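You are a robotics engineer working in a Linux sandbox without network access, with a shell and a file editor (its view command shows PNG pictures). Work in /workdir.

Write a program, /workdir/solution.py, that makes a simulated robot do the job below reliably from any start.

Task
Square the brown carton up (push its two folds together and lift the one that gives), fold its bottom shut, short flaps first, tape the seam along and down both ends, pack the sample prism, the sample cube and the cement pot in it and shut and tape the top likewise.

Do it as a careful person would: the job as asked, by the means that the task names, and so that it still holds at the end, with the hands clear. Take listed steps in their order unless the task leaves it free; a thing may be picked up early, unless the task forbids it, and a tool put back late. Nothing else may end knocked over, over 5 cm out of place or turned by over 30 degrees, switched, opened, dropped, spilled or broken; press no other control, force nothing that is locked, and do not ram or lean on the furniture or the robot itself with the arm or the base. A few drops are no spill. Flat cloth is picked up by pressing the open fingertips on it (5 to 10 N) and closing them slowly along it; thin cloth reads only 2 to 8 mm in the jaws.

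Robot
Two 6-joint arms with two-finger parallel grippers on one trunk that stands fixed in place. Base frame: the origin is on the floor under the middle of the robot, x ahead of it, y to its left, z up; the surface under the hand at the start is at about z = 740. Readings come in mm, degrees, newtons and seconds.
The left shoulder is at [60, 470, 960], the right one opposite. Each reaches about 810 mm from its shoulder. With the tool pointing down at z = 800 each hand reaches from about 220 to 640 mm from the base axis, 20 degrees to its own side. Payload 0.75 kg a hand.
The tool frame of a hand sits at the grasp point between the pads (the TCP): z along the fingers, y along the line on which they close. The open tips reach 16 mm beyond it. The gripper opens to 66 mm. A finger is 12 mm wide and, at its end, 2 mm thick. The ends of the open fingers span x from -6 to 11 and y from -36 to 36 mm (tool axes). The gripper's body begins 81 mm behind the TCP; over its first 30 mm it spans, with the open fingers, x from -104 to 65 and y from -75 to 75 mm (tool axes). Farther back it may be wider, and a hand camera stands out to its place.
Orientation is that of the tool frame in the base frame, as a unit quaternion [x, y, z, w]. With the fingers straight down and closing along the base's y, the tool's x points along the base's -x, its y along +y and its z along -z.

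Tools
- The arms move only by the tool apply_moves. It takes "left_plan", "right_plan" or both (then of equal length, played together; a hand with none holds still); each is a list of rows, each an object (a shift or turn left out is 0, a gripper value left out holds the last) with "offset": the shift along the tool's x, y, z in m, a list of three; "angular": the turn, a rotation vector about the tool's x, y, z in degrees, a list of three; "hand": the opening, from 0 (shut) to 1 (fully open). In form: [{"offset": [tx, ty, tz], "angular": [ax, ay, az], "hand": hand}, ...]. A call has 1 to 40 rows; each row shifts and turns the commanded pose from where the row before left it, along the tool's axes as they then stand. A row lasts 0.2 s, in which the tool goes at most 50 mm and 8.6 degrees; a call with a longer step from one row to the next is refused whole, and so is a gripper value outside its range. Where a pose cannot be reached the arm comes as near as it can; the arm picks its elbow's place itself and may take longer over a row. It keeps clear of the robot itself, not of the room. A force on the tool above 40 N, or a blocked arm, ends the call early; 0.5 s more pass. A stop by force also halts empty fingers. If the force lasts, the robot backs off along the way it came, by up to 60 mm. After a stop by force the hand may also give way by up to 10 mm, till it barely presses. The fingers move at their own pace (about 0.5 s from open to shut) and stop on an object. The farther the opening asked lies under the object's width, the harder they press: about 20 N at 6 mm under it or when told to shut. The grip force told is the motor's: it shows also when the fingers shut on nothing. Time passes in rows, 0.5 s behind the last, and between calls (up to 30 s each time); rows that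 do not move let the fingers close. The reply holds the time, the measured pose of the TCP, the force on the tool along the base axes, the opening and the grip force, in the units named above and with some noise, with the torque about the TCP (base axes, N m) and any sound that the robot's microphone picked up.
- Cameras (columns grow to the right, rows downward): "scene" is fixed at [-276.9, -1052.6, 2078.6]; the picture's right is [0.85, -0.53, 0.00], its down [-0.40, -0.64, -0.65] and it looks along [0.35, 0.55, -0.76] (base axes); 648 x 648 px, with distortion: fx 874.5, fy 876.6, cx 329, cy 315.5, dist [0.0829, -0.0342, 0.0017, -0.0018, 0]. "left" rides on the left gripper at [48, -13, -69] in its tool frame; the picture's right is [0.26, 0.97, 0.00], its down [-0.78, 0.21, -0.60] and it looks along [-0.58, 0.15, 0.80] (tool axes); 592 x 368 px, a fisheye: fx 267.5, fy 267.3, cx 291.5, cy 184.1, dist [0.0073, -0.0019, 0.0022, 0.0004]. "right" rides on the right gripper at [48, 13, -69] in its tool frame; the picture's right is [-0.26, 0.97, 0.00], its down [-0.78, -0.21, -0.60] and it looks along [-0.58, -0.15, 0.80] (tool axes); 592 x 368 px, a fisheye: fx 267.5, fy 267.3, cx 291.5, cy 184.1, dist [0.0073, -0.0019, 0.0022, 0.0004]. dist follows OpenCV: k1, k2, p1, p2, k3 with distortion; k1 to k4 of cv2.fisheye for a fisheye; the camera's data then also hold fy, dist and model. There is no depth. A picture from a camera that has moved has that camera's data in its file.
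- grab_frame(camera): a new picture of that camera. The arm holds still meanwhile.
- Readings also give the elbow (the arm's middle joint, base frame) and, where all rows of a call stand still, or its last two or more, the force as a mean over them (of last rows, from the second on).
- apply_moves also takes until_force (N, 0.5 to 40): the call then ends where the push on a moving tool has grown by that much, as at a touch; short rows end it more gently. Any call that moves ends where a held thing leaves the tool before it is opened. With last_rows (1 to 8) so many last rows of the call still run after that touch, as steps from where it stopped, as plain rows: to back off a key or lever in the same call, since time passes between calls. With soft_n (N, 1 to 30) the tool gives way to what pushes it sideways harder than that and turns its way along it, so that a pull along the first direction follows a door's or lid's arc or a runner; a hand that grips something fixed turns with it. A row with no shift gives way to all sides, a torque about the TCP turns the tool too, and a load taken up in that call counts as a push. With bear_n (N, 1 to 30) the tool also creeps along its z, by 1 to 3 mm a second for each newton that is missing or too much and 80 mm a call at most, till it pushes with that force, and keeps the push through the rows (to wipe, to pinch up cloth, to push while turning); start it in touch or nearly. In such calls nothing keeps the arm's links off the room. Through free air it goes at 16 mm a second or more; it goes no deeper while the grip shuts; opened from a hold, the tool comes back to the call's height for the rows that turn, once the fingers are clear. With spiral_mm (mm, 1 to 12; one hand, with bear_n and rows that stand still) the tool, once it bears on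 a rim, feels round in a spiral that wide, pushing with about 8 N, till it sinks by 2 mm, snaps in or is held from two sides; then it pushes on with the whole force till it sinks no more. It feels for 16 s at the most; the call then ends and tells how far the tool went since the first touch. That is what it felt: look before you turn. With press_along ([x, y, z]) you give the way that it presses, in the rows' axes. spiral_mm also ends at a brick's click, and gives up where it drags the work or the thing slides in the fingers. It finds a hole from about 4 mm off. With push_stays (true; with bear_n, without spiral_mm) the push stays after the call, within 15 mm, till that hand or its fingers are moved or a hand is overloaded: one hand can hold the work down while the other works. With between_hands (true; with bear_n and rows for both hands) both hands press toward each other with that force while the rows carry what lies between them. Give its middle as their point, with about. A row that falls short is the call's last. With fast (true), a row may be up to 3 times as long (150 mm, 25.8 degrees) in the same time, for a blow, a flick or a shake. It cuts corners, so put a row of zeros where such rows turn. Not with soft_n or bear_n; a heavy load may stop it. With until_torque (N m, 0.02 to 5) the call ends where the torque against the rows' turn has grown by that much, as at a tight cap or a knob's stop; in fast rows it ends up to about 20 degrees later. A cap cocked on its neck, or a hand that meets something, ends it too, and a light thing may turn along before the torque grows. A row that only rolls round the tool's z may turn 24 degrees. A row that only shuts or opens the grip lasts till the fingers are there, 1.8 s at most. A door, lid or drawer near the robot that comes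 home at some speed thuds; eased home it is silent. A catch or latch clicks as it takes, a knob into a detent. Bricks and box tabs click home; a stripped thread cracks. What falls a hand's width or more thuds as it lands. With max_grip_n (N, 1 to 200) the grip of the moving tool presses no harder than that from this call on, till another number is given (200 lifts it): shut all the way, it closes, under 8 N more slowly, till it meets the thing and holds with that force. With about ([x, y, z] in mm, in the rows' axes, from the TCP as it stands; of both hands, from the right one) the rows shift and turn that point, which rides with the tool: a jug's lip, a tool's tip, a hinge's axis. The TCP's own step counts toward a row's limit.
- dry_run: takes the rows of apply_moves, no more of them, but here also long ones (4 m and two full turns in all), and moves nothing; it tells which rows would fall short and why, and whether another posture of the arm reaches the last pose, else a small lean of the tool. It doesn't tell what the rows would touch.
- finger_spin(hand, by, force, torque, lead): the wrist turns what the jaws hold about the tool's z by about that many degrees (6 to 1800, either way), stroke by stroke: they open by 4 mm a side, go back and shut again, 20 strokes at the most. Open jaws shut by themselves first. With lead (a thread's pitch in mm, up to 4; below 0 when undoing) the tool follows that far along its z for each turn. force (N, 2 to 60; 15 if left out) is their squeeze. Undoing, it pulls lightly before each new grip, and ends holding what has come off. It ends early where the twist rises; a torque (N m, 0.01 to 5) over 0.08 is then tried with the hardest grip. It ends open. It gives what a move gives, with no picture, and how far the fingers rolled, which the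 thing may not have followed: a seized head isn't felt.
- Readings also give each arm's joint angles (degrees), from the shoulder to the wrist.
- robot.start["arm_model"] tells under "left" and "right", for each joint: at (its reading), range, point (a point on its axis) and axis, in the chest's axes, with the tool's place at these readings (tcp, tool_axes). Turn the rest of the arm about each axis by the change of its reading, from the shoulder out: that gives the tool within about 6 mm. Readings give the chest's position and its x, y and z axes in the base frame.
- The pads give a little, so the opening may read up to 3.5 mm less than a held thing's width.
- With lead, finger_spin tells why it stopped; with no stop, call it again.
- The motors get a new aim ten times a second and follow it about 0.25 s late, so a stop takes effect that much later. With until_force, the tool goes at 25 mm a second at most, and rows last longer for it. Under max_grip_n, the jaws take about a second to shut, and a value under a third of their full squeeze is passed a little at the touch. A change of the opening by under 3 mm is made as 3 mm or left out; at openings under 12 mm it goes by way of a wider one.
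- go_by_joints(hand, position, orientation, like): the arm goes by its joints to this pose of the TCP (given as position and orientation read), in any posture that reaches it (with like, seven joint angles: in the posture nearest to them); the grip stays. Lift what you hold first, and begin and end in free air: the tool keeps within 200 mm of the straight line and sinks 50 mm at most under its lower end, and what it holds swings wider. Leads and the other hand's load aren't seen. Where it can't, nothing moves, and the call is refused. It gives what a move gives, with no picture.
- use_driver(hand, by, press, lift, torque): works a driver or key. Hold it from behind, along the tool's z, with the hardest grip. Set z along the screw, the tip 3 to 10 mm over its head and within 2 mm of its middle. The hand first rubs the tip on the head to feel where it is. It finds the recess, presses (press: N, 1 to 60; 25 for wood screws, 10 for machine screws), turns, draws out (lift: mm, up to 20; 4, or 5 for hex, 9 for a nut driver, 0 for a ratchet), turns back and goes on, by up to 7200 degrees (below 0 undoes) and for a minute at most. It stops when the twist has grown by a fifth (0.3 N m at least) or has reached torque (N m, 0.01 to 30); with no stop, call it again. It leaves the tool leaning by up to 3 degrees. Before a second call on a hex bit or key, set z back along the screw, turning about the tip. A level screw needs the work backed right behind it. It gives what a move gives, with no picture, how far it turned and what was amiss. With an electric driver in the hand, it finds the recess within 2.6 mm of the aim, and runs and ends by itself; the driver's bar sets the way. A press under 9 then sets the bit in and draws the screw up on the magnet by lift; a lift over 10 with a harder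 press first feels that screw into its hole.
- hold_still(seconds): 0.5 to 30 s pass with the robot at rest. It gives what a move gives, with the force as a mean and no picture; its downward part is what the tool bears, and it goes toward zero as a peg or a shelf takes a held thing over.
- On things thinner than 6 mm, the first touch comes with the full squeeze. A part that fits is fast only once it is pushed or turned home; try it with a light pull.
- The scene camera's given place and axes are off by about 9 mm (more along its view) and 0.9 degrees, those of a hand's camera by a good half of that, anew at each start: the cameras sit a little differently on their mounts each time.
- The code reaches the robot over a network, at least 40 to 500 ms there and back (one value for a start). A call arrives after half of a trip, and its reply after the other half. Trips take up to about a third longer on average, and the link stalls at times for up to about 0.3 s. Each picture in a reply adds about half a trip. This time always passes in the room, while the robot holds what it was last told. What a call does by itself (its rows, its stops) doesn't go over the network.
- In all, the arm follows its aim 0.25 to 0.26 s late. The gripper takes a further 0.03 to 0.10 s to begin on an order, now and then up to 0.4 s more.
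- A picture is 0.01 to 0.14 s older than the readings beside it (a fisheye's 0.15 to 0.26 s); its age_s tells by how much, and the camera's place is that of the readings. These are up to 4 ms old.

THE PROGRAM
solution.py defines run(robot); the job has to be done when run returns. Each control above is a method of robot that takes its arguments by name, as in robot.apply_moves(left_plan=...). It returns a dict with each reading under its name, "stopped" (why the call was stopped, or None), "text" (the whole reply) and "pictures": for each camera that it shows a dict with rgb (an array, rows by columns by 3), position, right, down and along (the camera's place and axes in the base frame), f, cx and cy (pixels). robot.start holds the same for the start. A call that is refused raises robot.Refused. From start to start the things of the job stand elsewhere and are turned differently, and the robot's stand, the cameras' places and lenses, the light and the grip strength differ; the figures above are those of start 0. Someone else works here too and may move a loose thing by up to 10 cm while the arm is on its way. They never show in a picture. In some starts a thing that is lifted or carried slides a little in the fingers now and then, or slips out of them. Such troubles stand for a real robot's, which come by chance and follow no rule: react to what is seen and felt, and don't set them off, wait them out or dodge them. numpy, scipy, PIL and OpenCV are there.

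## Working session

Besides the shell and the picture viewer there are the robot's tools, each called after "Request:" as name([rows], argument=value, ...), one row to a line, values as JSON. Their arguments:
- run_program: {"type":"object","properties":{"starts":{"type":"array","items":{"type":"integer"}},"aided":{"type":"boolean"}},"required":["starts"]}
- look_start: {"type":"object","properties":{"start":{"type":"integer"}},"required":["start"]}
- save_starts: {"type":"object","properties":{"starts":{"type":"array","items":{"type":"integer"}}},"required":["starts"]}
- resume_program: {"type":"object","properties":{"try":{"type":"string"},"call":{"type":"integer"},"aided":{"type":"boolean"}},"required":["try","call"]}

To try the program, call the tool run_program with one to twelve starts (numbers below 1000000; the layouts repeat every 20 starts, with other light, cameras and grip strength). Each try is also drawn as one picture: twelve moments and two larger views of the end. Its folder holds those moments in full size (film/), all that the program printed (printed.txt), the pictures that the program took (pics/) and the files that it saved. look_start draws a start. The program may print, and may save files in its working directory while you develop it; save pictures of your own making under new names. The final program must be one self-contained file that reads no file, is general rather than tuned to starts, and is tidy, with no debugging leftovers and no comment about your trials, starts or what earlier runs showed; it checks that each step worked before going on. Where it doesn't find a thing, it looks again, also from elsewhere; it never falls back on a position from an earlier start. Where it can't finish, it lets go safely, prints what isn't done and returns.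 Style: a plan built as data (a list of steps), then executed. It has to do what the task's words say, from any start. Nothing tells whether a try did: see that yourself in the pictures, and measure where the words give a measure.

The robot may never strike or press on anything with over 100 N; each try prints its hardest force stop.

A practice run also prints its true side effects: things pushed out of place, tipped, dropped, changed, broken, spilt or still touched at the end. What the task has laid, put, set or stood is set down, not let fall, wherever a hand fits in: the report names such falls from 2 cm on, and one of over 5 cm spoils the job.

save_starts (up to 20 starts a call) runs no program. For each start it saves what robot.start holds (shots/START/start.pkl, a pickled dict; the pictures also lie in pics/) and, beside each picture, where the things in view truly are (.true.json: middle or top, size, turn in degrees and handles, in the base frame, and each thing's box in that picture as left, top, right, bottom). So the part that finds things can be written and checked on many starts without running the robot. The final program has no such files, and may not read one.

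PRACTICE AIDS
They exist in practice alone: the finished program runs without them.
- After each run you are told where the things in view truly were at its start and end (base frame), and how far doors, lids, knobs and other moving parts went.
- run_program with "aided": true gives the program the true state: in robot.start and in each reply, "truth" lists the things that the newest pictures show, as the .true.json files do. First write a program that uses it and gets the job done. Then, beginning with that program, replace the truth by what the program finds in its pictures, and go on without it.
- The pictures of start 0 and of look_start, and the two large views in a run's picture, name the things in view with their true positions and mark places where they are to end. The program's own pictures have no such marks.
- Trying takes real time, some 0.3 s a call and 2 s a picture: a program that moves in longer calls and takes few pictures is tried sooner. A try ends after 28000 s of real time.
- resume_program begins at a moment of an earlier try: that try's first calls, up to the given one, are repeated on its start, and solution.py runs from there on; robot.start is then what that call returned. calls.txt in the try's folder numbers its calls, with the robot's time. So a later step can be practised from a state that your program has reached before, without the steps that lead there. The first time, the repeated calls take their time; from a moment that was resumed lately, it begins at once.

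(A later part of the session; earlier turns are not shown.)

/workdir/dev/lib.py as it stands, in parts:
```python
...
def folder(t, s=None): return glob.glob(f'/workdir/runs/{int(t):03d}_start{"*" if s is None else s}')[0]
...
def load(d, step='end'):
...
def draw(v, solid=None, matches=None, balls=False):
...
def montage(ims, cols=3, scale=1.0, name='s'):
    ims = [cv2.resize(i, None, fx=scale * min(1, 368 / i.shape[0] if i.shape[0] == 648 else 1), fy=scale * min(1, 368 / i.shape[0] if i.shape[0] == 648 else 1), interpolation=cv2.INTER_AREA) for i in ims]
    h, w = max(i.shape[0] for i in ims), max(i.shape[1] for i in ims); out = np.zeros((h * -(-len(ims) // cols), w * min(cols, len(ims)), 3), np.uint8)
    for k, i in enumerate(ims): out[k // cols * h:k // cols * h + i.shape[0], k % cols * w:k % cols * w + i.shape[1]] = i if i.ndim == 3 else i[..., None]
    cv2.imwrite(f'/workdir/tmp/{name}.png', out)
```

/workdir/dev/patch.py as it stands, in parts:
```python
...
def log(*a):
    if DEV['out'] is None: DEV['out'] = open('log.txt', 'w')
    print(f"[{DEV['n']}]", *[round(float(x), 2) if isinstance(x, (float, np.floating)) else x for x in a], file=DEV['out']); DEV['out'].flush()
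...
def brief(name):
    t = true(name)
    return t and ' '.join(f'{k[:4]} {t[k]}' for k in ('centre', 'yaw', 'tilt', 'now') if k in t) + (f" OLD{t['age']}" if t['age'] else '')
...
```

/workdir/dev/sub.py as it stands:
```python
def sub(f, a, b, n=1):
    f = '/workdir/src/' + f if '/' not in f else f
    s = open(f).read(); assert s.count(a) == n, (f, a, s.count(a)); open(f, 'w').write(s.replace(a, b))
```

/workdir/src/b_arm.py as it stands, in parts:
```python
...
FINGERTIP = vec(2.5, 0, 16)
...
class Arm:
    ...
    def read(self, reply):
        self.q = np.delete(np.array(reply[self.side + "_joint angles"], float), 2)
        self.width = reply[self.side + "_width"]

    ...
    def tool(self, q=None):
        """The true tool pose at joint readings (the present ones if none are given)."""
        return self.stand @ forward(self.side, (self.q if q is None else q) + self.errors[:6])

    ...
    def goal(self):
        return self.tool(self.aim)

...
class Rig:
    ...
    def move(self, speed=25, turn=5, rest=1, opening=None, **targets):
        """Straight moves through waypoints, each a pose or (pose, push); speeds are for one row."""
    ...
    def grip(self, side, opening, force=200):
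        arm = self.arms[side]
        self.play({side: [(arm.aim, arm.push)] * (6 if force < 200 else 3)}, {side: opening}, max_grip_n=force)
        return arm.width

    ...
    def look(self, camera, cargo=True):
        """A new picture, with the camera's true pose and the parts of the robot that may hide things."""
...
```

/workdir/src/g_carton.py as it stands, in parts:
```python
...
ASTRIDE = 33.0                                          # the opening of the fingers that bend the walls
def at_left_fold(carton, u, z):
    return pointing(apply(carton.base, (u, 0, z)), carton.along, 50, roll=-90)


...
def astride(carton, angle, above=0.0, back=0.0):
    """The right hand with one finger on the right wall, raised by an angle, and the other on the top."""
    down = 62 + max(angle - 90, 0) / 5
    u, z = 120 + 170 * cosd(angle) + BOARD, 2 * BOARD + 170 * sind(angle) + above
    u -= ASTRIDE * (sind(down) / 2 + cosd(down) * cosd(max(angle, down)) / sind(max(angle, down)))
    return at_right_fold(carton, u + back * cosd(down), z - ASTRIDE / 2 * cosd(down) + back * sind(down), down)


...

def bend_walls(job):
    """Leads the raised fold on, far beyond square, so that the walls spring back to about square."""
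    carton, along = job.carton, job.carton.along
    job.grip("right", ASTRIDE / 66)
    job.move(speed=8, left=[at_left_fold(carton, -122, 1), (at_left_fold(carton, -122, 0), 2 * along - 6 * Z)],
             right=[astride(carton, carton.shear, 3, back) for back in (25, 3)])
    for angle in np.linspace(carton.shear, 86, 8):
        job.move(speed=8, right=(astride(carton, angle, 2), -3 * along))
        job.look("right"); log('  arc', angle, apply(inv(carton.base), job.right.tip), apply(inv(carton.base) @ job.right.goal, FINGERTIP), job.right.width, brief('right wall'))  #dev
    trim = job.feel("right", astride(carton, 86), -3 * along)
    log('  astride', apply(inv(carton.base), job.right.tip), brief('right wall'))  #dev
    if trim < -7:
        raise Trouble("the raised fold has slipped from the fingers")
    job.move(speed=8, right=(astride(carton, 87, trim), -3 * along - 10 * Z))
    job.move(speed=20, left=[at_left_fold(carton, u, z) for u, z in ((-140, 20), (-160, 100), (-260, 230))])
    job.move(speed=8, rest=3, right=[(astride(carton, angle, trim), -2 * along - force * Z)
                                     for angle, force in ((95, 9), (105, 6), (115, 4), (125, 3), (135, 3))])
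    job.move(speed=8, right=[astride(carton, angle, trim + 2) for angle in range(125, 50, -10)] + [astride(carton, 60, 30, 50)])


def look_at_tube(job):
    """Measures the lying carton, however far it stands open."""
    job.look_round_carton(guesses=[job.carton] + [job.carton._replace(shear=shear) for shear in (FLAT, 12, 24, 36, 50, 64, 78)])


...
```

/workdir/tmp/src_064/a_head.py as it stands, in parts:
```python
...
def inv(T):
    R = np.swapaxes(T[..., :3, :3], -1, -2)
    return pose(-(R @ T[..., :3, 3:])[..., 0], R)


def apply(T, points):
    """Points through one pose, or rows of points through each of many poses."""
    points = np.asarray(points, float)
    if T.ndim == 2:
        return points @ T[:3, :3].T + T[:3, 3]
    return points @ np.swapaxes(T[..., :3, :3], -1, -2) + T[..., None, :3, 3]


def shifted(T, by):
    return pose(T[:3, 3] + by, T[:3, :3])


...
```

Request:
resume_program(try="runs/080_start2", call=188, aided=true)

```text
start 2: the program ran to its end; ended at 521 s after 130 calls; force stops 0; side effects: none; picture: runs/081_start2/film.png
truly, at the start (base frame, mm): brown carton middle [282.0, -102.0, 742.0], turned -107.0 degrees; sample prism middle [474.0, 245.0, 760.0], turned 47.0 degrees; brown carton inside top [234.0, -88.0, 828.0], turned -107.0 degrees; sample cube middle [303.0, 107.0, 765.0], turned -111.0 degrees; cement pot middle [248.0, 230.0, 763.0], turned 139.0 degrees; brown carton left top flap middle [383.0, -95.0, 749.0], turned to 0.0 degrees (shut 90.0, open 0.0); brown carton left wall middle [292.0, -68.0, 749.0], turned to 2.0 degrees (shut 90.0, open 0.0); brown carton front top flap middle [376.0, -130.0, 742.0], turned to 0.0 degrees (shut 90.0, open 0.0); brown carton left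 bottom flap middle [201.0, -41.0, 749.0], turned to 0.0 degrees (shut 90.0, open 0.0); brown carton front bottom flap middle [187.0, -74.0, 742.0], turned to 0.0 degrees (shut 90.0, open 0.0); brown carton back top flap middle [328.0, -293.0, 752.0], turned to 0.0 degrees (shut 90.0, open 0.0); brown carton back wall middle [233.0, -265.0, 752.0], turned to 178.0 degrees (shut 90.0, open 0.0); brown carton right top flap middle [314.0, -325.0, 745.0], turned to -0.0 degrees (shut 90.0, open 0.0); brown carton right wall middle [223.0, -299.0, 745.0], turned to 2.0 degrees (shut 90.0, open 0.0); brown carton back bottom flap middle [139.0, -237.0, 752.0], turned to 0.0 degrees (shut 90.0, open 0.0); leaflet middle [683.0, -131.0, 873.0], turned -82.0 degrees
truly, at the end (base frame, mm): brown carton middle [348.0, -67.0, 742.0], turned -93.0 degrees; sample prism middle [474.0, 245.0, 760.0], turned 47.0 degrees; sample cube middle [349.0, 280.0, 765.0], turned -125.0 degrees; cement pot middle [248.0, 230.0, 763.0], turned 139.0 degrees; brown carton back wall middle [343.0, -154.0, 892.0], turned to 120.8 degrees (shut 90.0, open 0.0); brown carton back top flap middle [442.0, -159.0, 892.0], turned to 0.0 degrees (shut 90.0, open 0.0); brown carton back bottom flap middle [244.0, -149.0, 892.0], turned to 0.0 degrees (shut 90.0, open 0.0); brown carton right wall middle [339.0, -232.0, 816.0], turned to 59.2 degrees (shut 90.0, open 0.0); brown carton left wall middle [352.0, 11.0, 818.0], turned to 59.2 degrees (shut 90.0, open 0.0); brown carton right top flap middle [434.0, -237.0, 816.0], turned to 0.0 degrees (shut 90.0, open 0.0); brown carton right bottom flap middle [244.0, -227.0, 816.0], turned to -0.0 degrees (shut 90.0, open 0.0); brown carton left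 bottom flap middle [257.0, 16.0, 818.0], turned to 0.0 degrees (shut 90.0, open 0.0); brown carton left top flap middle [447.0, 6.0, 818.0], turned to 0.0 degrees (shut 90.0, open 0.0); blue tape gun middle [359.0, -544.0, 769.0], turned 38.0 degrees; brown carton front bottom flap middle [249.0, -62.0, 742.0], turned to 0.6 degrees (shut 90.0, open 0.0); brown carton front top flap middle [446.0, -72.0, 742.0], turned to 0.2 degrees (shut 90.0, open 0.0)
truly, parts that move: brown carton left top flap turns from 90 (shut) to 0 (open) degrees: 0 at the start, 0 to 0 on the way, 0 at the end; brown carton left wall turns from 90 (shut) to 0 (open) degrees: 2 at the start, 2 to 133.7 on the way, 59.2 at the end; brown carton front top flap turns from 90 (shut) to 0 (open) degrees: 0 at the start, 0 to 0.2 on the way, 0.2 at the end; brown carton left bottom flap turns from 90 (shut) to 0 (open) degrees: 0 at the start, 0 to 0 on the way, 0 at the end; brown carton front bottom flap turns from 90 (shut) to 0 (open) degrees: 0 at the start, 0 to 0.6 on the way, 0.6 at the end; brown carton back top flap turns from 90 (shut) to 0 (open) degrees: 0 at the start, 0 to 0 on the way, 0 at the end; brown carton back wall turns from 90 (shut) to 0 (open) degrees: 178 at the start, 46.3 to 178 on the way, 120.8 at the end; brown carton right top flap turns from 90 (shut) to 0 (open) degrees: -0 at the start, -0 to -0 on the way, 0 at the end
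Traceback (most recent call last):
  File "solution.py", line 2221, in run
    try: _run(robot)
         ~~~~^^^^^^^
  File "solution.py", line 2160, in run
    step.action(job, *step.arguments)
    ~~~~~~~~~~~^^^^^^^^^^^^^^^^^^^^^^
  File "solution.py", line 1743, in square_up
    raise Trouble("the carton has not stayed open")
<run_path>.Trouble: the carton has not stayed open
```

```bash
cd /workdir; W=200 dev/l 81 2 "= square" | grep -v "hold \|fold \|roll \|candidate\|(130" | head -16; ls runs/081_start2/pics | tail -16; cat dev/lib.py
```

```text
[266] ===== square clock 435 cpu 4
[274] carton lying [341.27 -61.04] -93.27 shear 20.77 [ 0 0 -1 1] (18, 'lr', 125, 0.87) front wall [341. -61. 742.] | true [345, -63, 742] yaw -93 tilt 0 20.1 0 0 0 0
[282] arc 20.77 [263.25 2.97 61.35] [259.65 -0. 61.53] 34.2 [336, -261, 766] now 16.2
[285] arc 30.09 [254.43 2.18 84.2 ] [247.79 -0. 86.47] 34.2 [335, -257, 777] now 24.5
[288] arc 39.4 [240.28 3.88 108.69] [232.05 0. 109.17] 34.2 [337, -250, 790] now 34
[291] arc 48.72 [221.41 5.57 131.1 ] [212.84 0. 129.01] 34 [339, -240, 801] now 43.8
[294] arc 58.04 [195.79 7.94 152.72] [190.67 0. 145.49] 33.6 [342, -227, 812] now 55.1
[297] arc 67.36 [169.85 7.35 168.11] [167.91 -0. 158.16] 33.1 [342, -214, 820] now 65.8
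[300] arc 76.68 [141.77 7.64 178.45] [144.43 -0. 166.68] 32.5 [343, -201, 826] now 76.2
[303] arc 86 [114.68 6.66 183.35] [119.71 0. 170.84] 32.1 [343, -187, 828] now 85.7
[306] feel right [5.3 6.6 8.8] 14.77
[306] astride [114.24 5.48 183.74] [343, -187, 828] now 85.6
[318] carton lying [343.44 -64.39] -92.6 shear 59.93 [-1 0 -1 -1] (18, 'lr', 197, 0.8) front wall [343. -64. 742.] | true [348, -67, 742] yaw -93 tilt 0 59.2 0 0 0 0
[318] TROUBLE the carton has not stayed open
[318] Traceback (most recent call last):
<run_path>.Trouble: the carton has not stayed open
333_right.json
333_right.png
336_right.json
336_right.png
339_right.json
339_right.png
342_right.json
342_right.png
345_right.json
345_right.png
357_scene.json
357_scene.png
359_left.json
359_left.png
361_right.json
361_right.png
"""exec this: the program's names, plus loaders for the views of a try"""
import glob, os, json, pickle
exec(''.join(open(f).read() for f in sorted(glob.glob('/workdir/src/[a-z]_*.py'))) + open('/workdir/dev/patch.py').read())
def log(*a): print(*[round(float(x), 2) if isinstance(x, (float, np.floating)) else x for x in a]) if VERBOSE[0] else None
VERBOSE = [True]
def folder(t, s=None): return glob.glob(f'/workdir/runs/{int(t):03d}_start{"*" if s is None else s}')[0]
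class NoRobot:
    class Refused(Exception): pass
    start = pickle.load(open('/workdir/shots/0/start.pkl', 'rb'))
def load(d, step='end'):
    D = pickle.load(open(d + '/dev.pkl', 'rb')); job = Job(NoRobot)
    restore(job, pickle.loads([s for s in D['states'] if s[0].startswith(step)][-1][2]))
    files = sorted(glob.glob(d + '/pics/*.png'), key=lambda f: int(os.path.basename(f).split('_')[0]))
    files = files[len(files) - len(D['views']):]; views = []
    for e, f in zip(D['views'], files):
        assert e['camera'] in os.path.basename(f), (e['camera'], f)
        v = View.__new__(View); vars(v).update(e); v.tints = {}; v.rgb = cv2.imread(f)[:, :, ::-1].copy(); views.append(v)
    return job, views
def draw(v, solid=None, matches=None, balls=False):
    im = v.rgb[:, :, ::-1].copy()
    if solid is not None:
        for p in outline_in(v, solid, 5).uv: cv2.circle(im, tuple(np.round(p * 4).astype(int)), 3, (0, 255, 0), -1, cv2.LINE_AA, 2)
    if matches is not None:
        for p in matches.uv: cv2.circle(im, tuple(np.round(p).astype(int)), 1, (0, 0, 255), -1)
    if balls:
        g = grid(range(6, im.shape[1], 8), range(6, im.shape[0], 8)); s = v.sees(v.T[:3, 3] + v.rays(g) * 1500)
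        for p in g[~s]: cv2.circle(im, tuple(p.astype(int)), 1, (255, 0, 255), -1)
    cv2.putText(im, f'{v.n} {v.camera[0]}', (4, 16), 0, .5, (0, 255, 255), 1)
    return im
def montage(ims, cols=3, scale=1.0, name='s'):
    ims = [cv2.resize(i, None, fx=scale * min(1, 368 / i.shape[0] if i.shape[0] == 648 else 1), fy=scale * min(1, 368 / i.shape[0] if i.shape[0] == 648 else 1), interpolation=cv2.INTER_AREA) for i in ims]
    h, w = max(i.shape[0] for i in ims), max(i.shape[1] for i in ims); out = np.zeros((h * -(-len(ims) // cols), w * min(cols, len(ims)), 3), np.uint8)
    for k, i in enumerate(ims): out[k // cols * h:k // cols * h + i.shape[0], k % cols * w:k % cols * w + i.shape[1]] = i if i.ndim == 3 else i[..., None]
    cv2.imwrite(f'/workdir/tmp/{name}.png', out)
```

```bash
cd /workdir; python3 - <<'EOF'
exec(open('dev/lib.py').read())
job, views = load(folder(81,2))
vs=[v for v in views if v.camera=='right' and v.n in (282,288,294,303)]
montage([draw(v) for v in vs],cols=2,scale=0.9)
EOF
```

```text
(no output)
```

View /workdir/tmp/s.png

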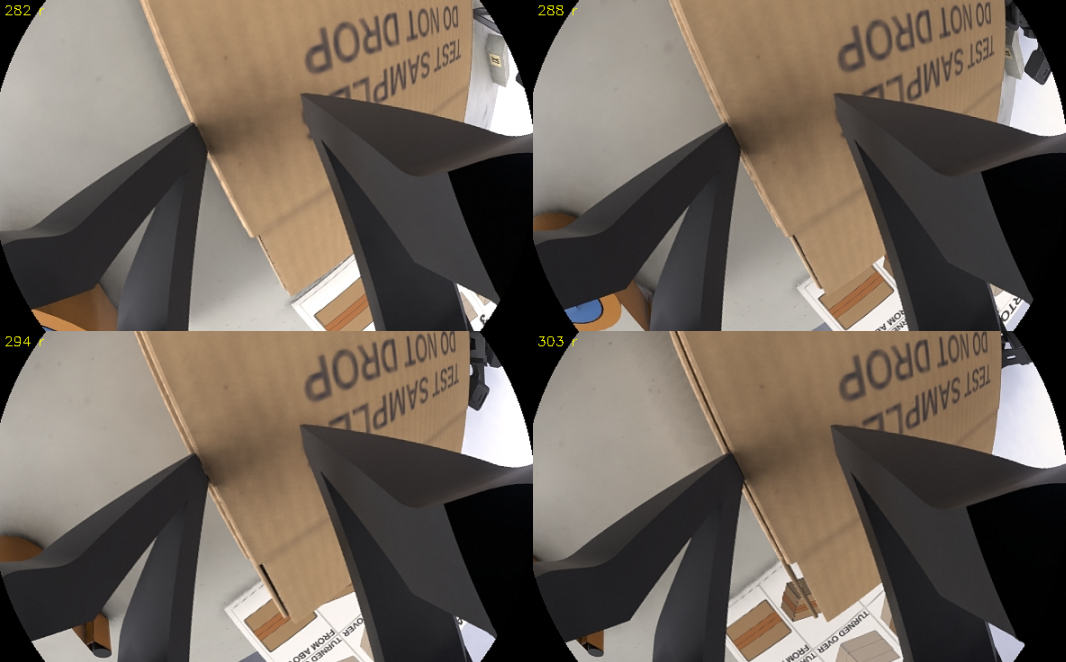

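```bash
cd /workdir; cat > /tmp/e.py <<'EOF'
import sys; sys.path.insert(0,'dev')
from sub import sub
s=open('src/g_carton.py').read()
a=s.index('def bend_walls'); b=s.index('def look_at_tube')
s=s[:a]+'''def bend_walls(job):
    """Leads the raised fold on, far beyond square, so that the walls spring back to about square."""
    carton, along = job.carton, job.carton.along
    job.grip("right", ASTRIDE / 66)
    job.move(speed=8, left=[at_left_fold(carton, -122, 1), (at_left_fold(carton, -122, 0), 2 * along - 6 * Z)],
             right=[shifted(astride(carton, carton.shear, 0, back), 12 * along) for back in (30, 0)])
    for angle in np.linspace(carton.shear, 86, 8):
        job.move(speed=8, right=(astride(carton, angle, 1), -3 * along))
        job.look("right"); log('  arc', angle, apply(inv(carton.base), job.right.tip), apply(inv(carton.base) @ job.right.goal, FINGERTIP), job.right.width, brief('right wall'))  #dev
    trim = job.right.tool()[2, 3] - astride(carton, 86)[2, 3]
    job.move(speed=8, right=(astride(carton, 87, 0), -3 * along - 10 * Z))
    log('  astride', trim, job.right.tool()[2, 3] - job.right.goal[2, 3], apply(inv(carton.base), job.right.tip), brief('right wall'))  #dev
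    job.move(speed=20, left=[at_left_fold(carton, u, z) for u, z in ((-140, 20), (-160, 100), (-260, 230))])
    for angle, force in ((95, 9), (105, 6), (115, 4), (125, 3), (135, 3)):
        job.move(speed=8, rest=3, right=(astride(carton, angle), -2 * along - force * Z))
        job.look("right"); log('  arc', angle, apply(inv(carton.base), job.right.tip), apply(inv(carton.base) @ job.right.goal, FINGERTIP), job.right.width, brief('right wall'), brief('brown carton'))  #dev
    job.move(speed=8, right=[astride(carton, angle, 3) for angle in (125, 115, 105, 95, 85)] + [astride(carton, 75, 10), astride(carton, 70, 30, 50)])


'''+s[b:]
open('src/g_carton.py','w').write(s)
EOF
python3 /tmp/e.py; dev/build from 81:2 square until stand
```

```text
runs/081_start2 call 266 square
```

```bash
cd /workdir; tail -2 runs/081_start2/calls.txt; sed -n 264,267p runs/081_start2/calls.txt
```

```text
317 520.8 s hold_still
318 521.1 s grab_frame
264 433.7 s grab_frame
265 435.2 s hold_still
266 435.6 s grab_frame
267 438.6 s go_by_joints
```

Request:
resume_program(try="runs/081_start2", call=266, aided=true)

```text
start 2: the program ran to its end; ended at 530 s after 63 calls; force stops 0; side effects: none; picture: runs/082_start2/film.png
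truly, at the start (base frame, mm): brown carton middle [282.0, -102.0, 742.0], turned -107.0 degrees; sample prism middle [474.0, 245.0, 760.0], turned 47.0 degrees; brown carton inside top [234.0, -88.0, 828.0], turned -107.0 degrees; sample cube middle [303.0, 107.0, 765.0], turned -111.0 degrees; cement pot middle [248.0, 230.0, 763.0], turned 139.0 degrees; brown carton left top flap middle [383.0, -95.0, 749.0], turned to 0.0 degrees (shut 90.0, open 0.0); brown carton left wall middle [292.0, -68.0, 749.0], turned to 2.0 degrees (shut 90.0, open 0.0); brown carton front top flap middle [376.0, -130.0, 742.0], turned to 0.0 degrees (shut 90.0, open 0.0); brown carton left bottom flap middle [201.0, -41.0, 749.0], turned to 0.0 degrees (shut 90.0, open 0.0); brown carton front bottom flap middle [187.0, -74.0, 742.0], turned to 0.0 degrees (shut 90.0, open 0.0); brown carton back top flap middle [328.0, -293.0, 752.0], turned to 0.0 degrees (shut 90.0, open 0.0); brown carton back wall middle [233.0, -265.0, 752.0], turned to 178.0 degrees (shut 90.0, open 0.0); brown carton right top flap middle [314.0, -325.0, 745.0], turned to -0.0 degrees (shut 90.0, open 0.0); brown carton right wall middle [223.0, -299.0, 745.0], turned to 2.0 degrees (shut 90.0, open 0.0); brown carton back bottom flap middle [139.0, -237.0, 752.0], turned to 0.0 degrees (shut 90.0, open 0.0); leaflet middle [683.0, -131.0, 873.0], turned -82.0 degrees
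truly, at the end (base frame, mm): brown carton middle [345.0, -66.0, 742.0], turned -93.0 degrees; sample prism middle [474.0, 245.0, 760.0], turned 47.0 degrees; sample cube middle [349.0, 280.0, 765.0], turned -125.0 degrees; brown carton back wall middle [345.0, -75.0, 915.0], turned to 93.3 degrees (shut 90.0, open 0.0); brown carton right wall middle [339.0, -192.0, 828.0], turned to 86.7 degrees (shut 90.0, open 0.0); brown carton back bottom flap middle [246.0, -70.0, 915.0], turned to 0.0 degrees (shut 90.0, open 0.0); brown carton left bottom flap middle [257.0, 56.0, 829.0], turned to 0.0 degrees (shut 90.0, open 0.0); brown carton back top flap middle [443.0, -80.0, 915.0], turned to 0.0 degrees (shut 90.0, open 0.0); brown carton right top flap middle [434.0, -197.0, 828.0], turned to 0.0 degrees (shut 90.0, open 0.0); brown carton right bottom flap middle [244.0, -187.0, 828.0], turned to -0.0 degrees (shut 90.0, open 0.0); brown carton front bottom flap middle [247.0, -60.0, 742.0], turned to 0.0 degrees (shut 90.0, open 0.0); blue tape gun middle [359.0, -544.0, 769.0], turned 38.0 degrees; brown carton front top flap middle [444.0, -71.0, 742.0], turned to 0.2 degrees (shut 90.0, open 0.0); leaflet middle [683.0, -131.0, 873.0], turned -82.0 degrees
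truly, parts that move: brown carton left top flap turns from 90 (shut) to 0 (open) degrees: 0 at the start, 0 to 0 on the way, 0 at the end; brown carton left wall turns from 90 (shut) to 0 (open) degrees: 2 at the start, 2 to 135 on the way, 86.7 at the end; brown carton front top flap turns from 90 (shut) to 0 (open) degrees: 0 at the start, 0 to 0.2 on the way, 0.2 at the end; brown carton left bottom flap turns from 90 (shut) to 0 (open) degrees: 0 at the start, 0 to 0 on the way, 0 at the end; brown carton front bottom flap turns from 90 (shut) to 0 (open) degrees: 0 at the start, 0 to 0.1 on the way, 0 at the end; brown carton back top flap turns from 90 (shut) to 0 (open) degrees: 0 at the start, 0 to 0 on the way, 0 at the end; brown carton back wall turns from 90 (shut) to 0 (open) degrees: 178 at the start, 45 to 178 on the way, 93.3 at the end; brown carton right top flap turns from 90 (shut) to 0 (open) degrees: -0 at the start, -0 to -0 on the way, 0 at the end
```

```bash
cd /workdir; W=200 dev/l 82 2 "= square" | grep -v "hold \|fold \|roll \|candidate\|(130" | head -24
```

```text
[266] ===== square clock 0 cpu 0
[274] carton lying [341.23 -61.04] -93.25 shear 20.8 [ 0 0 -1 1] (18, 'lr', 127, 0.86) front wall [341. -61. 742.] | true [345, -63, 742] yaw -93 tilt 0 20.1 0 0 0 0
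[283] arc 20.8 [258.35 -2.04 60.68] [259.61 -0. 60.63] 33.2 [334, -260, 771] now 20.2
[286] arc 30.12 [247.67 -0.53 84.74] [247.74 -0. 85.55] 33.4 [335, -255, 784] now 29.3
[289] arc 39.43 [230.62 -0.1 109.41] [232. -0. 108.23] 33.4 [336, -247, 796] now 39.3
[292] arc 48.74 [211.26 0.03 129.49] [212.79 0. 128.06] 33.6 [337, -238, 806] now 48.6
[295] arc 58.06 [189.9 -0.15 145.65] [190.63 -0. 144.51] 33.8 [337, -228, 815] now 58
[298] arc 67.37 [165.31 -1.38 160.43] [167.88 0. 157.17] 33.8 [337, -215, 823] now 67.8
[301] arc 76.69 [142.35 -1.14 167.19] [144.41 0. 165.68] 34.4 [338, -203, 826] now 77.1
[304] arc 86 [117.5 -2.25 171.29] [119.71 0. 169.84] 33.8 [338, -189, 828] now 86.3
[305] astride 2.41 1.65 [116.45 -1.9 170.7 ] [339, -189, 828] now 86.8
[309] arc 95 [ 93.03 -2.55 169.89] [ 95.29 -0. 168.86] 35.3 [339, -177, 829] now 94.6 cent [345, -62, 742] yaw -93 tilt 0
[312] arc 105 [ 65.91 -2.37 166.08] [ 68.28 -0. 164.23] 35.1 [340, -162, 826] now 104.5 cent [345, -62, 742] yaw -93 tilt 0
[315] arc 115 [ 39.93 -2.95 156.85] [ 42.48 -0. 154.63] 33.8 [341, -148, 822] now 114.7 cent [345, -62, 742] yaw -93 tilt 0
[318] arc 125 [ 15.54 -4.03 142.61] [ 18.87 0. 140.34] 33.4 [341, -135, 815] now 124.7 cent [345, -62, 742] yaw -93 tilt 0
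[321] arc 135 [ -3.74 -4.95 123.02] [ -1.57 0. 121.84] 33.2 [342, -125, 805] now 135 cent [345, -64, 742] yaw -93 tilt 0
[329] carton lying [340.38 -62.58] -92.67 shear 87.05 [ 3 0 -1 0] (18, 'lr', 247, 0.94) front wall [340. -63. 742.] | true [345, -66, 742] yaw -93 tilt 0 86.7 0 0 0 0
[329] ===== stand clock 529 cpu 2
[329] end clock 529 cpu 2
```

```bash
cd /workdir; cat > /tmp/e.py <<'EOF'
s=open('src/g_carton.py').read()
a=s.index('def bend_walls'); b=s.index('def look_at_tube')
s=s[:a]+'''def bend_walls(job):
    """Leads the raised fold on, far beyond square, so that the walls spring back to about square."""
    carton, along = job.carton, job.carton.along
    job.grip("right", ASTRIDE / 66)
    job.move(speed=8, left=[at_left_fold(carton, -122, 1), (at_left_fold(carton, -122, 0), 2 * along - 6 * Z)],
             right=[shifted(astride(carton, carton.shear, 0, back), 14 * along) for back in (30, 0)])
    job.move(speed=8, right=[(astride(carton, angle), -3 * along) for angle in np.linspace(carton.shear, 86, 8)])
    job.move(speed=8, rest=2, right=(astride(carton, 87), -3 * along - 10 * Z))
    trim = job.right.tool()[2, 3] - job.right.goal[2, 3]
    log('  astride', trim, apply(inv(carton.base), job.right.tip), brief('right wall'))  #dev
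    job.move(speed=8, right=(astride(carton, 87, trim), -3 * along - 10 * Z))
    job.move(speed=20, left=[at_left_fold(carton, u, z) for u, z in ((-140, 20), (-160, 100), (-260, 230))])
    job.move(speed=8, rest=5, right=[(astride(carton, angle, trim), -2 * along - force * Z)
                                     for angle, force in ((95, 9), (105, 6), (115, 4), (125, 3), (134, 3))])
    job.move(speed=8, right=[astride(carton, angle, trim + above) for angle, above in zip(range(125, 70, -10), (1, 1, 1, 1, 2, 9))])
    job.move(right=astride(carton, 70, 30, 50))


'''+s[b:]
open('src/g_carton.py','w').write(s)
EOF
python3 /tmp/e.py; cat src/f_goods.py src/h_tape.py
```

```text
# --------------------------------------------------------------------------------------- goods

LIFT_REACH = {PRISM.name: 520, CUBE.name: 610, POT.name: 630}   # from the left shoulder
PAD_POINT = vec(2, 0, 0)


def reach_of(place):
    return norm(place[..., :2, 3] - shoulder("left")[:2])


def footprint(good, place):
    """Points round a good's foot, for one pose or many."""
    a, b = good.half[:2]
    if good is POT:
        return apply(place, [a * heading(angle) for angle in range(0, 360, 30)])
    return apply(place, [(u, v, 0) for u in np.linspace(-a, a, int(a / 12) + 1) for v in (-b, 0, b)])


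def room_from(boxes, points):
    """How far each set of points stays from all the boxes."""
    return np.min([box_distance(*box, points).min(-1) for box in boxes] + [np.full(points.shape[:-2], 1e3)], 0)


def other_things(job, good):
    return [box for name, box in job.obstacles().items() if name in ("carton", "gun", *job.places) and name != good.name]


def pull_of(good, place):
    """The shift that brings a good near enough to be lifted."""
    excess = reach_of(place) - LIFT_REACH[good.name]
    return unit((shoulder("left") - place[:3, 3]) * (1, 1, 0)) * (excess + 20) * (excess > 0)


def lane_of(good, place):
    """Boxes that cover a good's way as it is pulled in."""
    return [good.solid.bounds(shifted(place, t * pull_of(good, place))) for t in np.linspace(0, 1, 8)]


def working_room(job):
    """Boxes on the table that the carton and the hands at its ends will need."""
    x = job.spot("upright")[0, 3]
    boxes = [(pose((x, 100, TABLE)), vec(62, 125, 50)), (pose((x, -200, TABLE)), vec(190, 285, 50))]
    return boxes + [Carton(base).bounds for base in sheet_path(job)]


def free_spot(job, good, avoid):
    """The nearest place at which a good can be set down and taken again, outside boxes to avoid if there is any."""
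    place = job.places[good.name]
    turns = range(-90, 90, 15) if good is PRISM else (0,)
    x = grid(range(220, 660, 10), range(60, 400, 10), turns)
    bearing = atand(x[:, 1] - shoulder("left")[1], x[:, 0] - shoulder("left")[0])
    spots = pose(x * (1, 1, 0) + TABLE * Z, spin(2, bearing + x[:, 2]))
    spots = spots[(reach_of(spots) > 290) & (reach_of(spots) < LIFT_REACH[good.name] - 12)]
    points = footprint(good, spots)
    edge = np.minimum(points[..., 0].min(1) - max(job.edges[0], PLATFORM_FRONT + 40), job.edges[1] - points[..., 1].max(1))
    shortfall = 30 * np.maximum(0, 32 - room_from(other_things(job, good), points)) + 30 * np.maximum(0, 18 - edge)
    for weight, boxes in avoid:
        shortfall += weight * np.clip(14 - room_from(boxes, points), 0, 60)
    return spots[np.argmin(shortfall + 0.1 * norm(spots[:, :3, 3] - place[:3, 3]))]


def grasps_of(job, good, lean):
    """Poses in which the left hand can take a good, the best first."""
    place, arm, rated = job.places[good.name], job.left, []
    outward = unit((place[:3, 3] - shoulder("left")) * (1, 1, 0))
    for turn in range(0, 360, {PRISM.name: 180, CUBE.name: 90, POT.name: 30}[good.name]):
        toward, top = heading(yaw_of(place) + turn), place[:3, 3] + (2 * good.half[2] - 4) * Z
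        try:
            T = arm.within_reach(lambda angle: pointing(top, toward, 90 - angle, at=PAD_POINT), lean)
        except Trouble:
            continue
        q = arm.joints(T)
        if easy(q) and toward @ outward > -0.35:
            room = job.clearance("left", q, ignore=(good.name, "table", "beyond"))
            rated.append((min(room, 12) + 4 * toward @ outward - 60 * T[2, 2] - 0.008 * gap(T, arm.goal)[1], T))
    if not rated:
        raise Trouble(f"the {good.name} is out of reach")
    return max(rated, key=lambda r: r[0])[1]


def look_again(job, good, reach=14):
    """Measures a good with the left camera as it stands, or else searches for it; gives how far off it was."""
    before = job.places[good.name]
    place, found = fit_on_table([job.look("left")], good.solid, before, reach)
    truth_place(good.name, place, found)  #dev
    if found.share > 0.5 and found.count >= 14:
        job.places[good.name] = place
        return gap(before, place)[0]
    job.find_goods([good])
    return np.inf


def hover_over(job, good, target):
    """Takes the left hand over target(), a pose that depends on the good's place, till the good is seen to stay."""
    for _ in range(4):
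        job.travel("left", shifted(target(), -65 * target()[:3, 2]))
        if look_again(job, good) < 10 and gap(target(), job.left.goal)[1] < 35:
            return target()
    raise Trouble(f"the {good.name} does not stay in its place")


def pull_in(job, good):
    """Draws a good that is too far out to be lifted toward the arm, with the fingertips on its top."""
    def on_top(part=0.0, above=0.0):
        place = job.places[good.name]
        pull = pull_of(good, place)
        outward = unit((place[:3, 3] - shoulder("left")) * (1, 1, 0))
        point = place[:3, 3] + (2 * good.half[2] + above) * Z + 5 * outward + part * pull
        return job.left.within_reach(lambda lean: pointing(point, outward, 88 - lean))

    job.grip("left", 0)
    hover_over(job, good, on_top)
    pull = pull_of(good, job.places[good.name])
    trim = job.settle("left", on_top(0, 8), axes=(1, 1, 0))
    job.move(speed=8, left=(shifted(on_top(), trim), -8 * Z))
    job.move(speed=8, left=[(shifted(on_top(part), trim), 3.5 * unit(pull) - 8 * Z) for part in np.linspace(0, 1, 6)])
    job.move(speed=8, left=[on_top(1), on_top(1, 70)])
    job.places[good.name] = shifted(job.places[good.name], pull)
    look_again(job, good, 28)


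def take(job, good, lean=0):
    """Lifts a good with the left hand."""
    arm = job.left
    job.grip("left", 1)
    T = hover_over(job, good, lambda: grasps_of(job, good, lean))
    if reach_of(job.places[good.name]) > LIFT_REACH[good.name] + 15:
        raise Trouble(f"the {good.name} lies too far out to be lifted")
    trim = job.settle("left", shifted(T, -26 * T[:3, 2]))
    place, found = fit_on_table([job.look("left")], good.solid, job.places[good.name], 14)
    truth_place(good.name, place, found)  #dev
    if found.share < 0.25 or gap(place, job.places[good.name])[0] > 8:
        raise Trouble(f"the {good.name} is no longer under the hand")
    job.settle("left", shifted(T, trim))
    job.grip("left", 0)
    if abs(job.grip("left", 0) - 2 * good.half[1] + 2) > 5:
        raise Trouble(f"the hand has missed the {good.name}")
    hold = inv(arm.tool()) @ job.places.pop(good.name)
    job.holds["left"] = (good.name, hold)
    centres = apply(hold, [(u, 0, good.half[2]) for u in span(good.half[0] - good.half[1], 30)])
    arm.load, arm.cargo = (good.weight, centres.mean(0)), np.column_stack([centres, [1.3 * good.half[1]] * len(centres)])
    job.shift("left", 80 * Z, speed=12)
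    truth_hold(job, good)  #dev


def release(job, T):
    """Lowers the left hand to T, where what it holds stands, and lets go gently."""
    arm = job.left
    trim = job.settle("left", shifted(T, 14 * Z))
    job.move(speed=4, left=shifted(T, trim - 2 * Z))
    arm.load = (0.0, NONE)
    job.move(rest=2, left=shifted(T, trim - 2 * Z))
    for opening in np.linspace(arm.width / 66 + 0.1, 1, 3):
        job.grip("left", min(opening, 1))
    arm.cargo = np.zeros((0, 4))


def set_aside(job, good, avoid):
    """Carries a good to a free place on the table."""
    spot = free_spot(job, good, avoid)
    log('  aside', good.name, spot[:2, 3], yaw_of(spot))  #dev
    take(job, good)
    hold = job.holds["left"][1]
    targets = [spot @ pose(NONE, spin(2, turn)) @ inv(hold) for turn in range(0, 360, 180 if good is PRISM else 90)]
    outward = unit((spot[:3, 3] - shoulder("left")) * (1, 1, 0))
    T = min(targets, key=lambda T: T[:3, 0] @ outward)
    T = job.left.within_reach(lambda lean: turned(T, np.cross(outward, Z), lean, spot[:3, 3]))
    job.travel("left", shifted(T, 80 * Z))
    release(job, T)
    del job.holds["left"]
    job.places[good.name] = level(*(T @ hold)[:2, 3], TABLE, yaw_of(T @ hold))
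    job.shift("left", -70 * T[:3, 2])
    look_again(job, good)


def arrange(job, goods, needed):
    """Brings goods within lifting reach, and all goods out of the needed boxes."""
    for _ in range(12):
        lying = [good for good in GOODS if good.name in job.places]
        far = [good for good in lying if pull_of(good, job.places[good.name]).any()]
        lanes = {good.name: lane_of(good, job.places[good.name]) for good in far}

        def within(boxes, good, margin):
            return room_from(boxes, footprint(good, job.places[good.name])) < margin

        def lanes_but(good):
            return [box for name, lane in lanes.items() if name != good.name for box in lane]

        wanted = [good for good in far if good.name in [g.name for g in goods] or within(needed, good, 0)]
        free = [good for good in far if not any(within(lanes[good.name], other, 8) for other in lying if other is not good)]
        near = [good for good in lying if good.name not in lanes]
        blocking = [good for good in near if wanted and within(lanes_but(good), good, 8)]
        in_the_way = [good for good in near if within(needed, good, 0)]
        if wanted and free:
            pull_in(job, free[0])
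        elif blocking or in_the_way:
            good = max(blocking or in_the_way, key=lambda g: g.half[0])
            set_aside(job, good, [(10, lanes_but(good)), (2, needed)])
        elif wanted:
            pull_in(job, min(wanted, key=lambda g: reach_of(job.places[g.name])))
        else:
            return
    raise Trouble("the goods cannot be brought out of the way")


def make_room(job):
    arrange(job, GOODS, working_room(job))
    job.go_home("left")


# Where each good goes: along and across the carton, and the hand's lean along and across it.
BERTHS = {PRISM.name: (-28, 44.5, 0, 24), CUBE.name: (18, -6, 10, 0), POT.name: (-44, -4, 0, 0)}
FLOOR = TABLE + 2 * BOARD


def pack(job, good):
    """Sets a good down in the carton; the prism by the far wall, which takes a hand that leans."""
    along, across, lean, tilt = BERTHS[good.name]

    def inside(above, part=1.0):
        base, hold = job.carton.base, job.holds["left"][1]

        def hand(angle):
            T = turned(pointing(NONE, base[:3, 0], 90 - angle), base[:3, 0], tilt, NONE)
            lowest = footprint(good, T @ hold)[:, 2].min()
            middle = apply(T @ hold, good.half[2] * Z)
            return shifted(T, (apply(base, (along, across * part, 0)) - middle) * (1, 1, 0) + (FLOOR + above - lowest) * Z)

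        return job.left.within_reach(hand, lean)

    arrange(job, [good], [])
    take(job, good, lean)
    T = job.left.goal
    job.travel("left", shifted(T, (1010 - T[2, 3]) * Z + unit(shoulder("left") - T[:3, 3]) * (1, 1, 0) * max(0, reach_of(T) - 490)))
    job.approach(lambda _: {"left": inside(225, 0.65)}, None)
    job.move(speed=15, left=[inside(160, 0.65), inside(105), inside(40)])
    T = inside(0)
    release(job, T)
    berth = T @ job.holds["left"][1]
    job.move(speed=12, left=[shifted(T, -38 * T[:3, 2]), inside(95, 0.8), inside(215, 0.65)])
    del job.holds["left"]
    berth = level(*apply(berth, good.half[2] * Z)[:2], FLOOR, yaw_of(berth))
    view = job.look_at("left", berth[:3, 3], apply(job.carton.base, (-30, -10, 290)))
    top = apply(berth, grid(span(0.6, 0.2), span(0.6, 0.2), (2,)) * good.half)
    uv = view.project(top[view.sees(top)])
    shown = view.sample("red", uv) > 0.08 if good is POT else view.sample("brown", uv) < 0.075
    truth_place(good.name, berth); log('   shown', len(uv), np.mean(shown), np.median(view.sample("brown", uv)), np.median(view.sample("red", uv)))  #dev
    if shown.sum() < 0.6 * len(uv):
        raise Trouble(f"the {good.name} is not seen at its place in the carton")
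    job.packed[good.name] = inv(job.carton.base) @ berth


# ---------------------------------------------------------------------------------------- tape

GUN_GRIP, GUN_WEIGHT = vec(-76, -17, 39), 4.0
PINCH_POINT = vec(2, 0, 12)                             # about which the gun swings in a light grip, in the tool frame


def hold_gun(job, hold):
    job.holds["right"] = ("tape gun", hold)
    job.right.load, job.right.contact = (GUN_WEIGHT, apply(hold, GUN_CENTRE)), apply(hold, ROLLER)
    job.right.cargo = np.column_stack([apply(hold, GUN_BALLS[:, :3]), GUN_BALLS[:, 3]])


def fit_held_gun(job, views, swing, sigma):
    """How the gun sits in the hand by some pictures, the hand's own first; and the fit."""
    views[0].hiding = np.zeros((0, 4))
    tool = job.right.tool()
    grip, guess = apply(tool, PINCH_POINT), tool @ job.seat
    moves = np.array([turned(turned(np.eye(4), tool[:3, 1], pivot, grip), guess[:3, 2], rock, grip)
                      for pivot, rock in grid(span(swing, 2), span(12, 1.5))])
    guess = sweep(views, GUN.at(guess), moves, 3) @ guess
    about = pose(grip, guess[:3, :3])
    found = fit(views, lambda x: GUN.at(about @ small(x) @ inv(about) @ guess), sigma, step=5)
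    return inv(tool) @ about @ small(found.x) @ inv(about) @ guess, found


def measure_gun(job):
    """Measures how the gun sits in the hand."""
    hold, found = fit_held_gun(job, [job.look("right"), job.look("scene", cargo=False)], 16, (4, 1, 3, 1, 4, 4))
    if found.share < 0.3 or found.count < 20:
        truth_gun(job, found)  #dev
        raise Trouble("the tape gun is not seen in the hand")
    job.seat = hold
    hold_gun(job, hold)
    truth_gun(job, found)  #dev


def follow_gun(job):
    """Measures how far the gun has rocked between the fingers, as it does under load."""
    hold, found = fit_held_gun(job, [job.look("right")], 0, (1, 1.5, 0.5, 3, 2, 6))
    if job.right.width < 12:
        raise Trouble("the tape gun has left the hand")
    if found.share > 0.35 and found.count > 20:
        hold_gun(job, turned(job.seat, job.seat[:3, 2], rotvec(inv(job.seat) @ hold)[2], PINCH_POINT))
    truth_gun(job, found)  #dev


def take_gun(job):
    """Lifts the gun in a light grip, so that it swings down, leans the hand and grips hard."""
    def grasp():
        return pointing(apply(job.gun, GUN_GRIP), job.gun[:3, 0], 90, at=PAD_POINT)

    job.grip("right", 1)
    for attempt in range(4):
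        job.travel("right", shifted(grasp(), 110 * Z))
        place, found = fit_on_table([job.look("scene"), job.look("right")], GUN, job.gun, 14)
        truth_place('blue tape gun', place, found)  #dev
        if found.share > 0.5:
            job.gun, moved = place, gap(job.gun, place)[0]
            if moved < 10:
                break
        else:
            job.find_gun()
    else:
        raise Trouble("the tape gun does not stay in its place")
    T = grasp()
    trim = job.settle("right", shifted(T, 28 * Z))
    job.settle("right", shifted(T, trim))
    job.grip("right", 0, 12)
    width = job.grip("right", 0, 12)
    log('  gun width', width)  #dev
    if abs(width - 19) > 5:
        raise Trouble("the hand has missed the tape gun")
    lying, toward = inv(job.right.tool()) @ job.gun, job.gun[:3, 0]
    job.gun = None
    job.seat = turned(lying, Y, 113, PINCH_POINT)
    hold_gun(job, job.seat)
    top = apply(T, PINCH_POINT) + 275 * Z
    job.move(speed=10, right=pointing(top, toward, 90, at=PINCH_POINT))
    job.move(turn=3, rest=3, right=pointing(top, toward, 57, at=PINCH_POINT))
    job.grip("right", 0)
    measure_gun(job)


# The roller's way: its place along the seam and above the carton's middle, the gun's pitch, and the
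# push along the seam and down. On the end walls it aims deep, as the gun gives way in the fingers.
TO_START = ((-156, 70, -68, 0, 0), (-156, 40, -78, 0, 0), (-156, 15, -86, 0, 0))
ONTO_START = ((-136, 15, -86, 0, 0), (-120, 15, -86, 5, 0), (-112, 15, -86, 9, 0), (-108, 20, -86, 10, 0))
UP_START = ((-122, 30, -82, 4, 0), (-122, 45, -76, 4, 0), (-124, 60, -70, 3, -1), (-124, 71, -65, 2, -2), (-116, 73, -62, 3, 0),
            (-102, 69, -62, 3, 5))
FIRST_STRETCH = ((-85, 67, -62, 2, 9), (-70, 67, -64, 1, 11))
ALONG_SEAM = ((-40, 66, -62, 0, 11), (0, 66, -60, 0, 10), (40, 66, -58, 0, 9), (75, 67, -52, 0, 7))
DOWN_END = ((100, 70, -45, 0, 4), (112, 70, -38, 0, 4), (124, 69, -35, 0, 3), (132, 67, -35, 0, 2), (139, 62, -35, 0, 1),
            (141, 54, -35, 0, 0), (137, 52, -35, -3, 0), (133, 52, -35, -5, 0), (131, 52, -35, -6, 0), (131, 44, -35, -6, 0),
            (131, 32, -35, -6, 0), (131, 18, -35, -6, 0), (131, 4, -35, -6, 0))
CUT = ((134, 4, -42, -3, 0), (134, 4, -50, -3, 0), (134, 4, -57, -3, 0), (170, 0, -50, 0, 0), (300, 12, -50, 0, 0))


def roller_at(job, along, height, pitch, forward=0, down=0, aside=0):
    """The right hand's pose and push for the roller at a place over the carton; less steep if out of reach."""
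    frame = job.carton.frame

    def hand(less):
        R = frame[:3, :3] @ spin(1, 180 + pitch + less) @ spin(0, -90)
        return pose(apply(frame, (along, aside, height)) - R @ ROLLER, R) @ inv(job.holds["right"][1])

    return job.right.within_reach(hand), forward * job.carton.along - down * Z


def roll(job, waypoints, speed=5):
    """Leads the roller through waypoints; tells whether tape was heard to run off."""
    job.heard.clear()
    for waypoint in waypoints:
        job.move(speed=speed, turn=2, rest=2, right=roller_at(job, *waypoint))
        follow_gun(job)
        truth_roller(job, waypoint)  #dev
    return "rip" in job.heard


def press_beside_seam(job):
    """Moves the left fingertips out of the gun's way, to keep the carton from sliding."""
    beside = FOLD_NEAR._replace(offset=-20, radius=24)
    T = job.left.goal
    job.move(speed=8, left=[(T, -3 * Z), shifted(T, 14 * Z - 10 * job.carton.frame[:3, 1]),
                            on_flap(job, "left", beside, 90, above=16)[0], on_flap(job, "left", beside, 90, 14)])


def tape_seam(job):
    """Lays one strip up the left wall, along the seam and down the right wall, and cuts it."""
    near = shifted(job.right.goal, (job.carton.frame[0, 3] + 20 - job.right.tip[0]) * X + 50 * Z)
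    job.move(speed=20, turn=4, right=[near] + [roller_at(job, along, 100, pitch, aside=aside) for along, pitch, aside in
                                               ((250, -65, 60), (60, -55, 80), (-150, -60, 60))])
    job.move(speed=5, left=(job.left.goal, job.left.push - 2.5 * Z))
    measure_gun(job)
    roll(job, TO_START, 8)
    if not (roll(job, ONTO_START[:2], 4) or roll(job, ONTO_START[2:3], 4) or roll(job, ONTO_START[3:], 4)):
        raise Trouble("the tape does not take on the carton's end")
    job.measure_carton("left")
    roll(job, UP_START + FIRST_STRETCH)
    press_beside_seam(job)
    job.measure_carton("left")
    roll(job, ALONG_SEAM)
    roll(job, DOWN_END, 4)
    roll(job, CUT, 6)
    if "snap" not in job.heard:
        raise Trouble("the tape has not been cut")
    job.move(speed=8, left=[(job.left.goal, -2 * Z), shifted(job.left.goal, 25 * Z), shifted(job.left.goal, 90 * Z)])


def tape_seen(carton, view, end):
    """How far tape runs down an end wall, and how far to the side it lies there and on the top by that end."""
    def strip(points):
        """The place of the most orange 40 mm in a row of points across the seam, and by how much it stands out."""
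        tint = view.sample("brown", view.project(apply(carton.frame, points)))
        means = np.convolve(tint, np.ones(20) / 20, "valid")
        return points[np.argmax(means) + 10, 1], means.max() - np.percentile(tint, 25)

    across = span(66, 2)
    wall = [strip(grid((end * (HALF_LONG + BOARD),), across, (TOP - depth,))) for depth in range(8, 80, 4)]
    top = [strip(grid((end * along,), across, (TOP,))) for along in range(0, 120, 20)]
    log('  tape', end, 'wall', *[f'{n:.0f}/{c * 100:.0f}' for n, c in wall], 'top', *[f'{n:.0f}/{c * 100:.0f}' for n, c in top])  #dev


def check_tape(job):
    for side, end in SIGN.items():
        job.grip(side, 1)
        job.face(side, apply(job.carton.frame, (90 * end, 0, TOP)), apply(job.carton.frame, (290 * end, 0, TOP + 130)))
    views = job.measure_carton(*SIDES)
    if any(job.carton.shows_raised(views, flap, job.gun) for flap in (NEAR, FAR)):
        raise Trouble("the tape does not hold the flaps")
    for view, end in zip(views[1:], SIGN.values()):
        tape_seen(job.carton, view, end)


def lay_gun_down(job):
    """Stands the gun on its roller end at its first place and lets it swing flat in a light grip."""
    home, hold = job.gun_home, job.holds["right"][1]
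    foot, grip = ROLLER * (1, 1, 0), apply(inv(hold), PINCH_POINT)

    def gun(pitch):
        return home @ pose(foot) @ pose(NONE, spin(1, pitch)) @ pose(-foot - 12 * sind(pitch) * X)

    def hand(pitch, dip):
        return pointing(apply(gun(pitch), grip), home[:3, 0], dip, at=PINCH_POINT)

    upright, dip = gun(72) @ inv(hold), 72 - atand(hold[0, 0], hold[2, 0])
    level_with = shifted(upright, (job.right.goal[0, 3] - upright[0, 3]) * X + 60 * Z)
    job.move(speed=20, turn=4, right=[level_with, shifted(upright, 45 * Z)])
    job.move(speed=6, rest=2, right=upright)
    job.right.load = (GUN_WEIGHT / 2, PINCH_POINT)
    job.grip("right", 0, 12)
    job.move(speed=7, turn=3, right=[hand(72 * (1 - t), dip + (90 - dip) * min(1, 1.3 * t)) for t in np.linspace(0.15, 1, 8)])
    job.right.load, job.right.contact, job.right.cargo = (0.0, NONE), FINGERTIP, np.zeros((0, 4))
    job.move(rest=2, right=job.right.goal)
    job.grip("right", 1)
    del job.holds["right"]
    job.gun = home
    job.shift("right", 120 * Z, speed=15)


def put_gun_back(job):
    lay_gun_down(job)
    place, found = fit_on_table([job.look("scene"), job.look("right")], GUN, job.gun, 28)
    truth_place('blue tape gun', place, found)  #dev
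    job.gun = place
```

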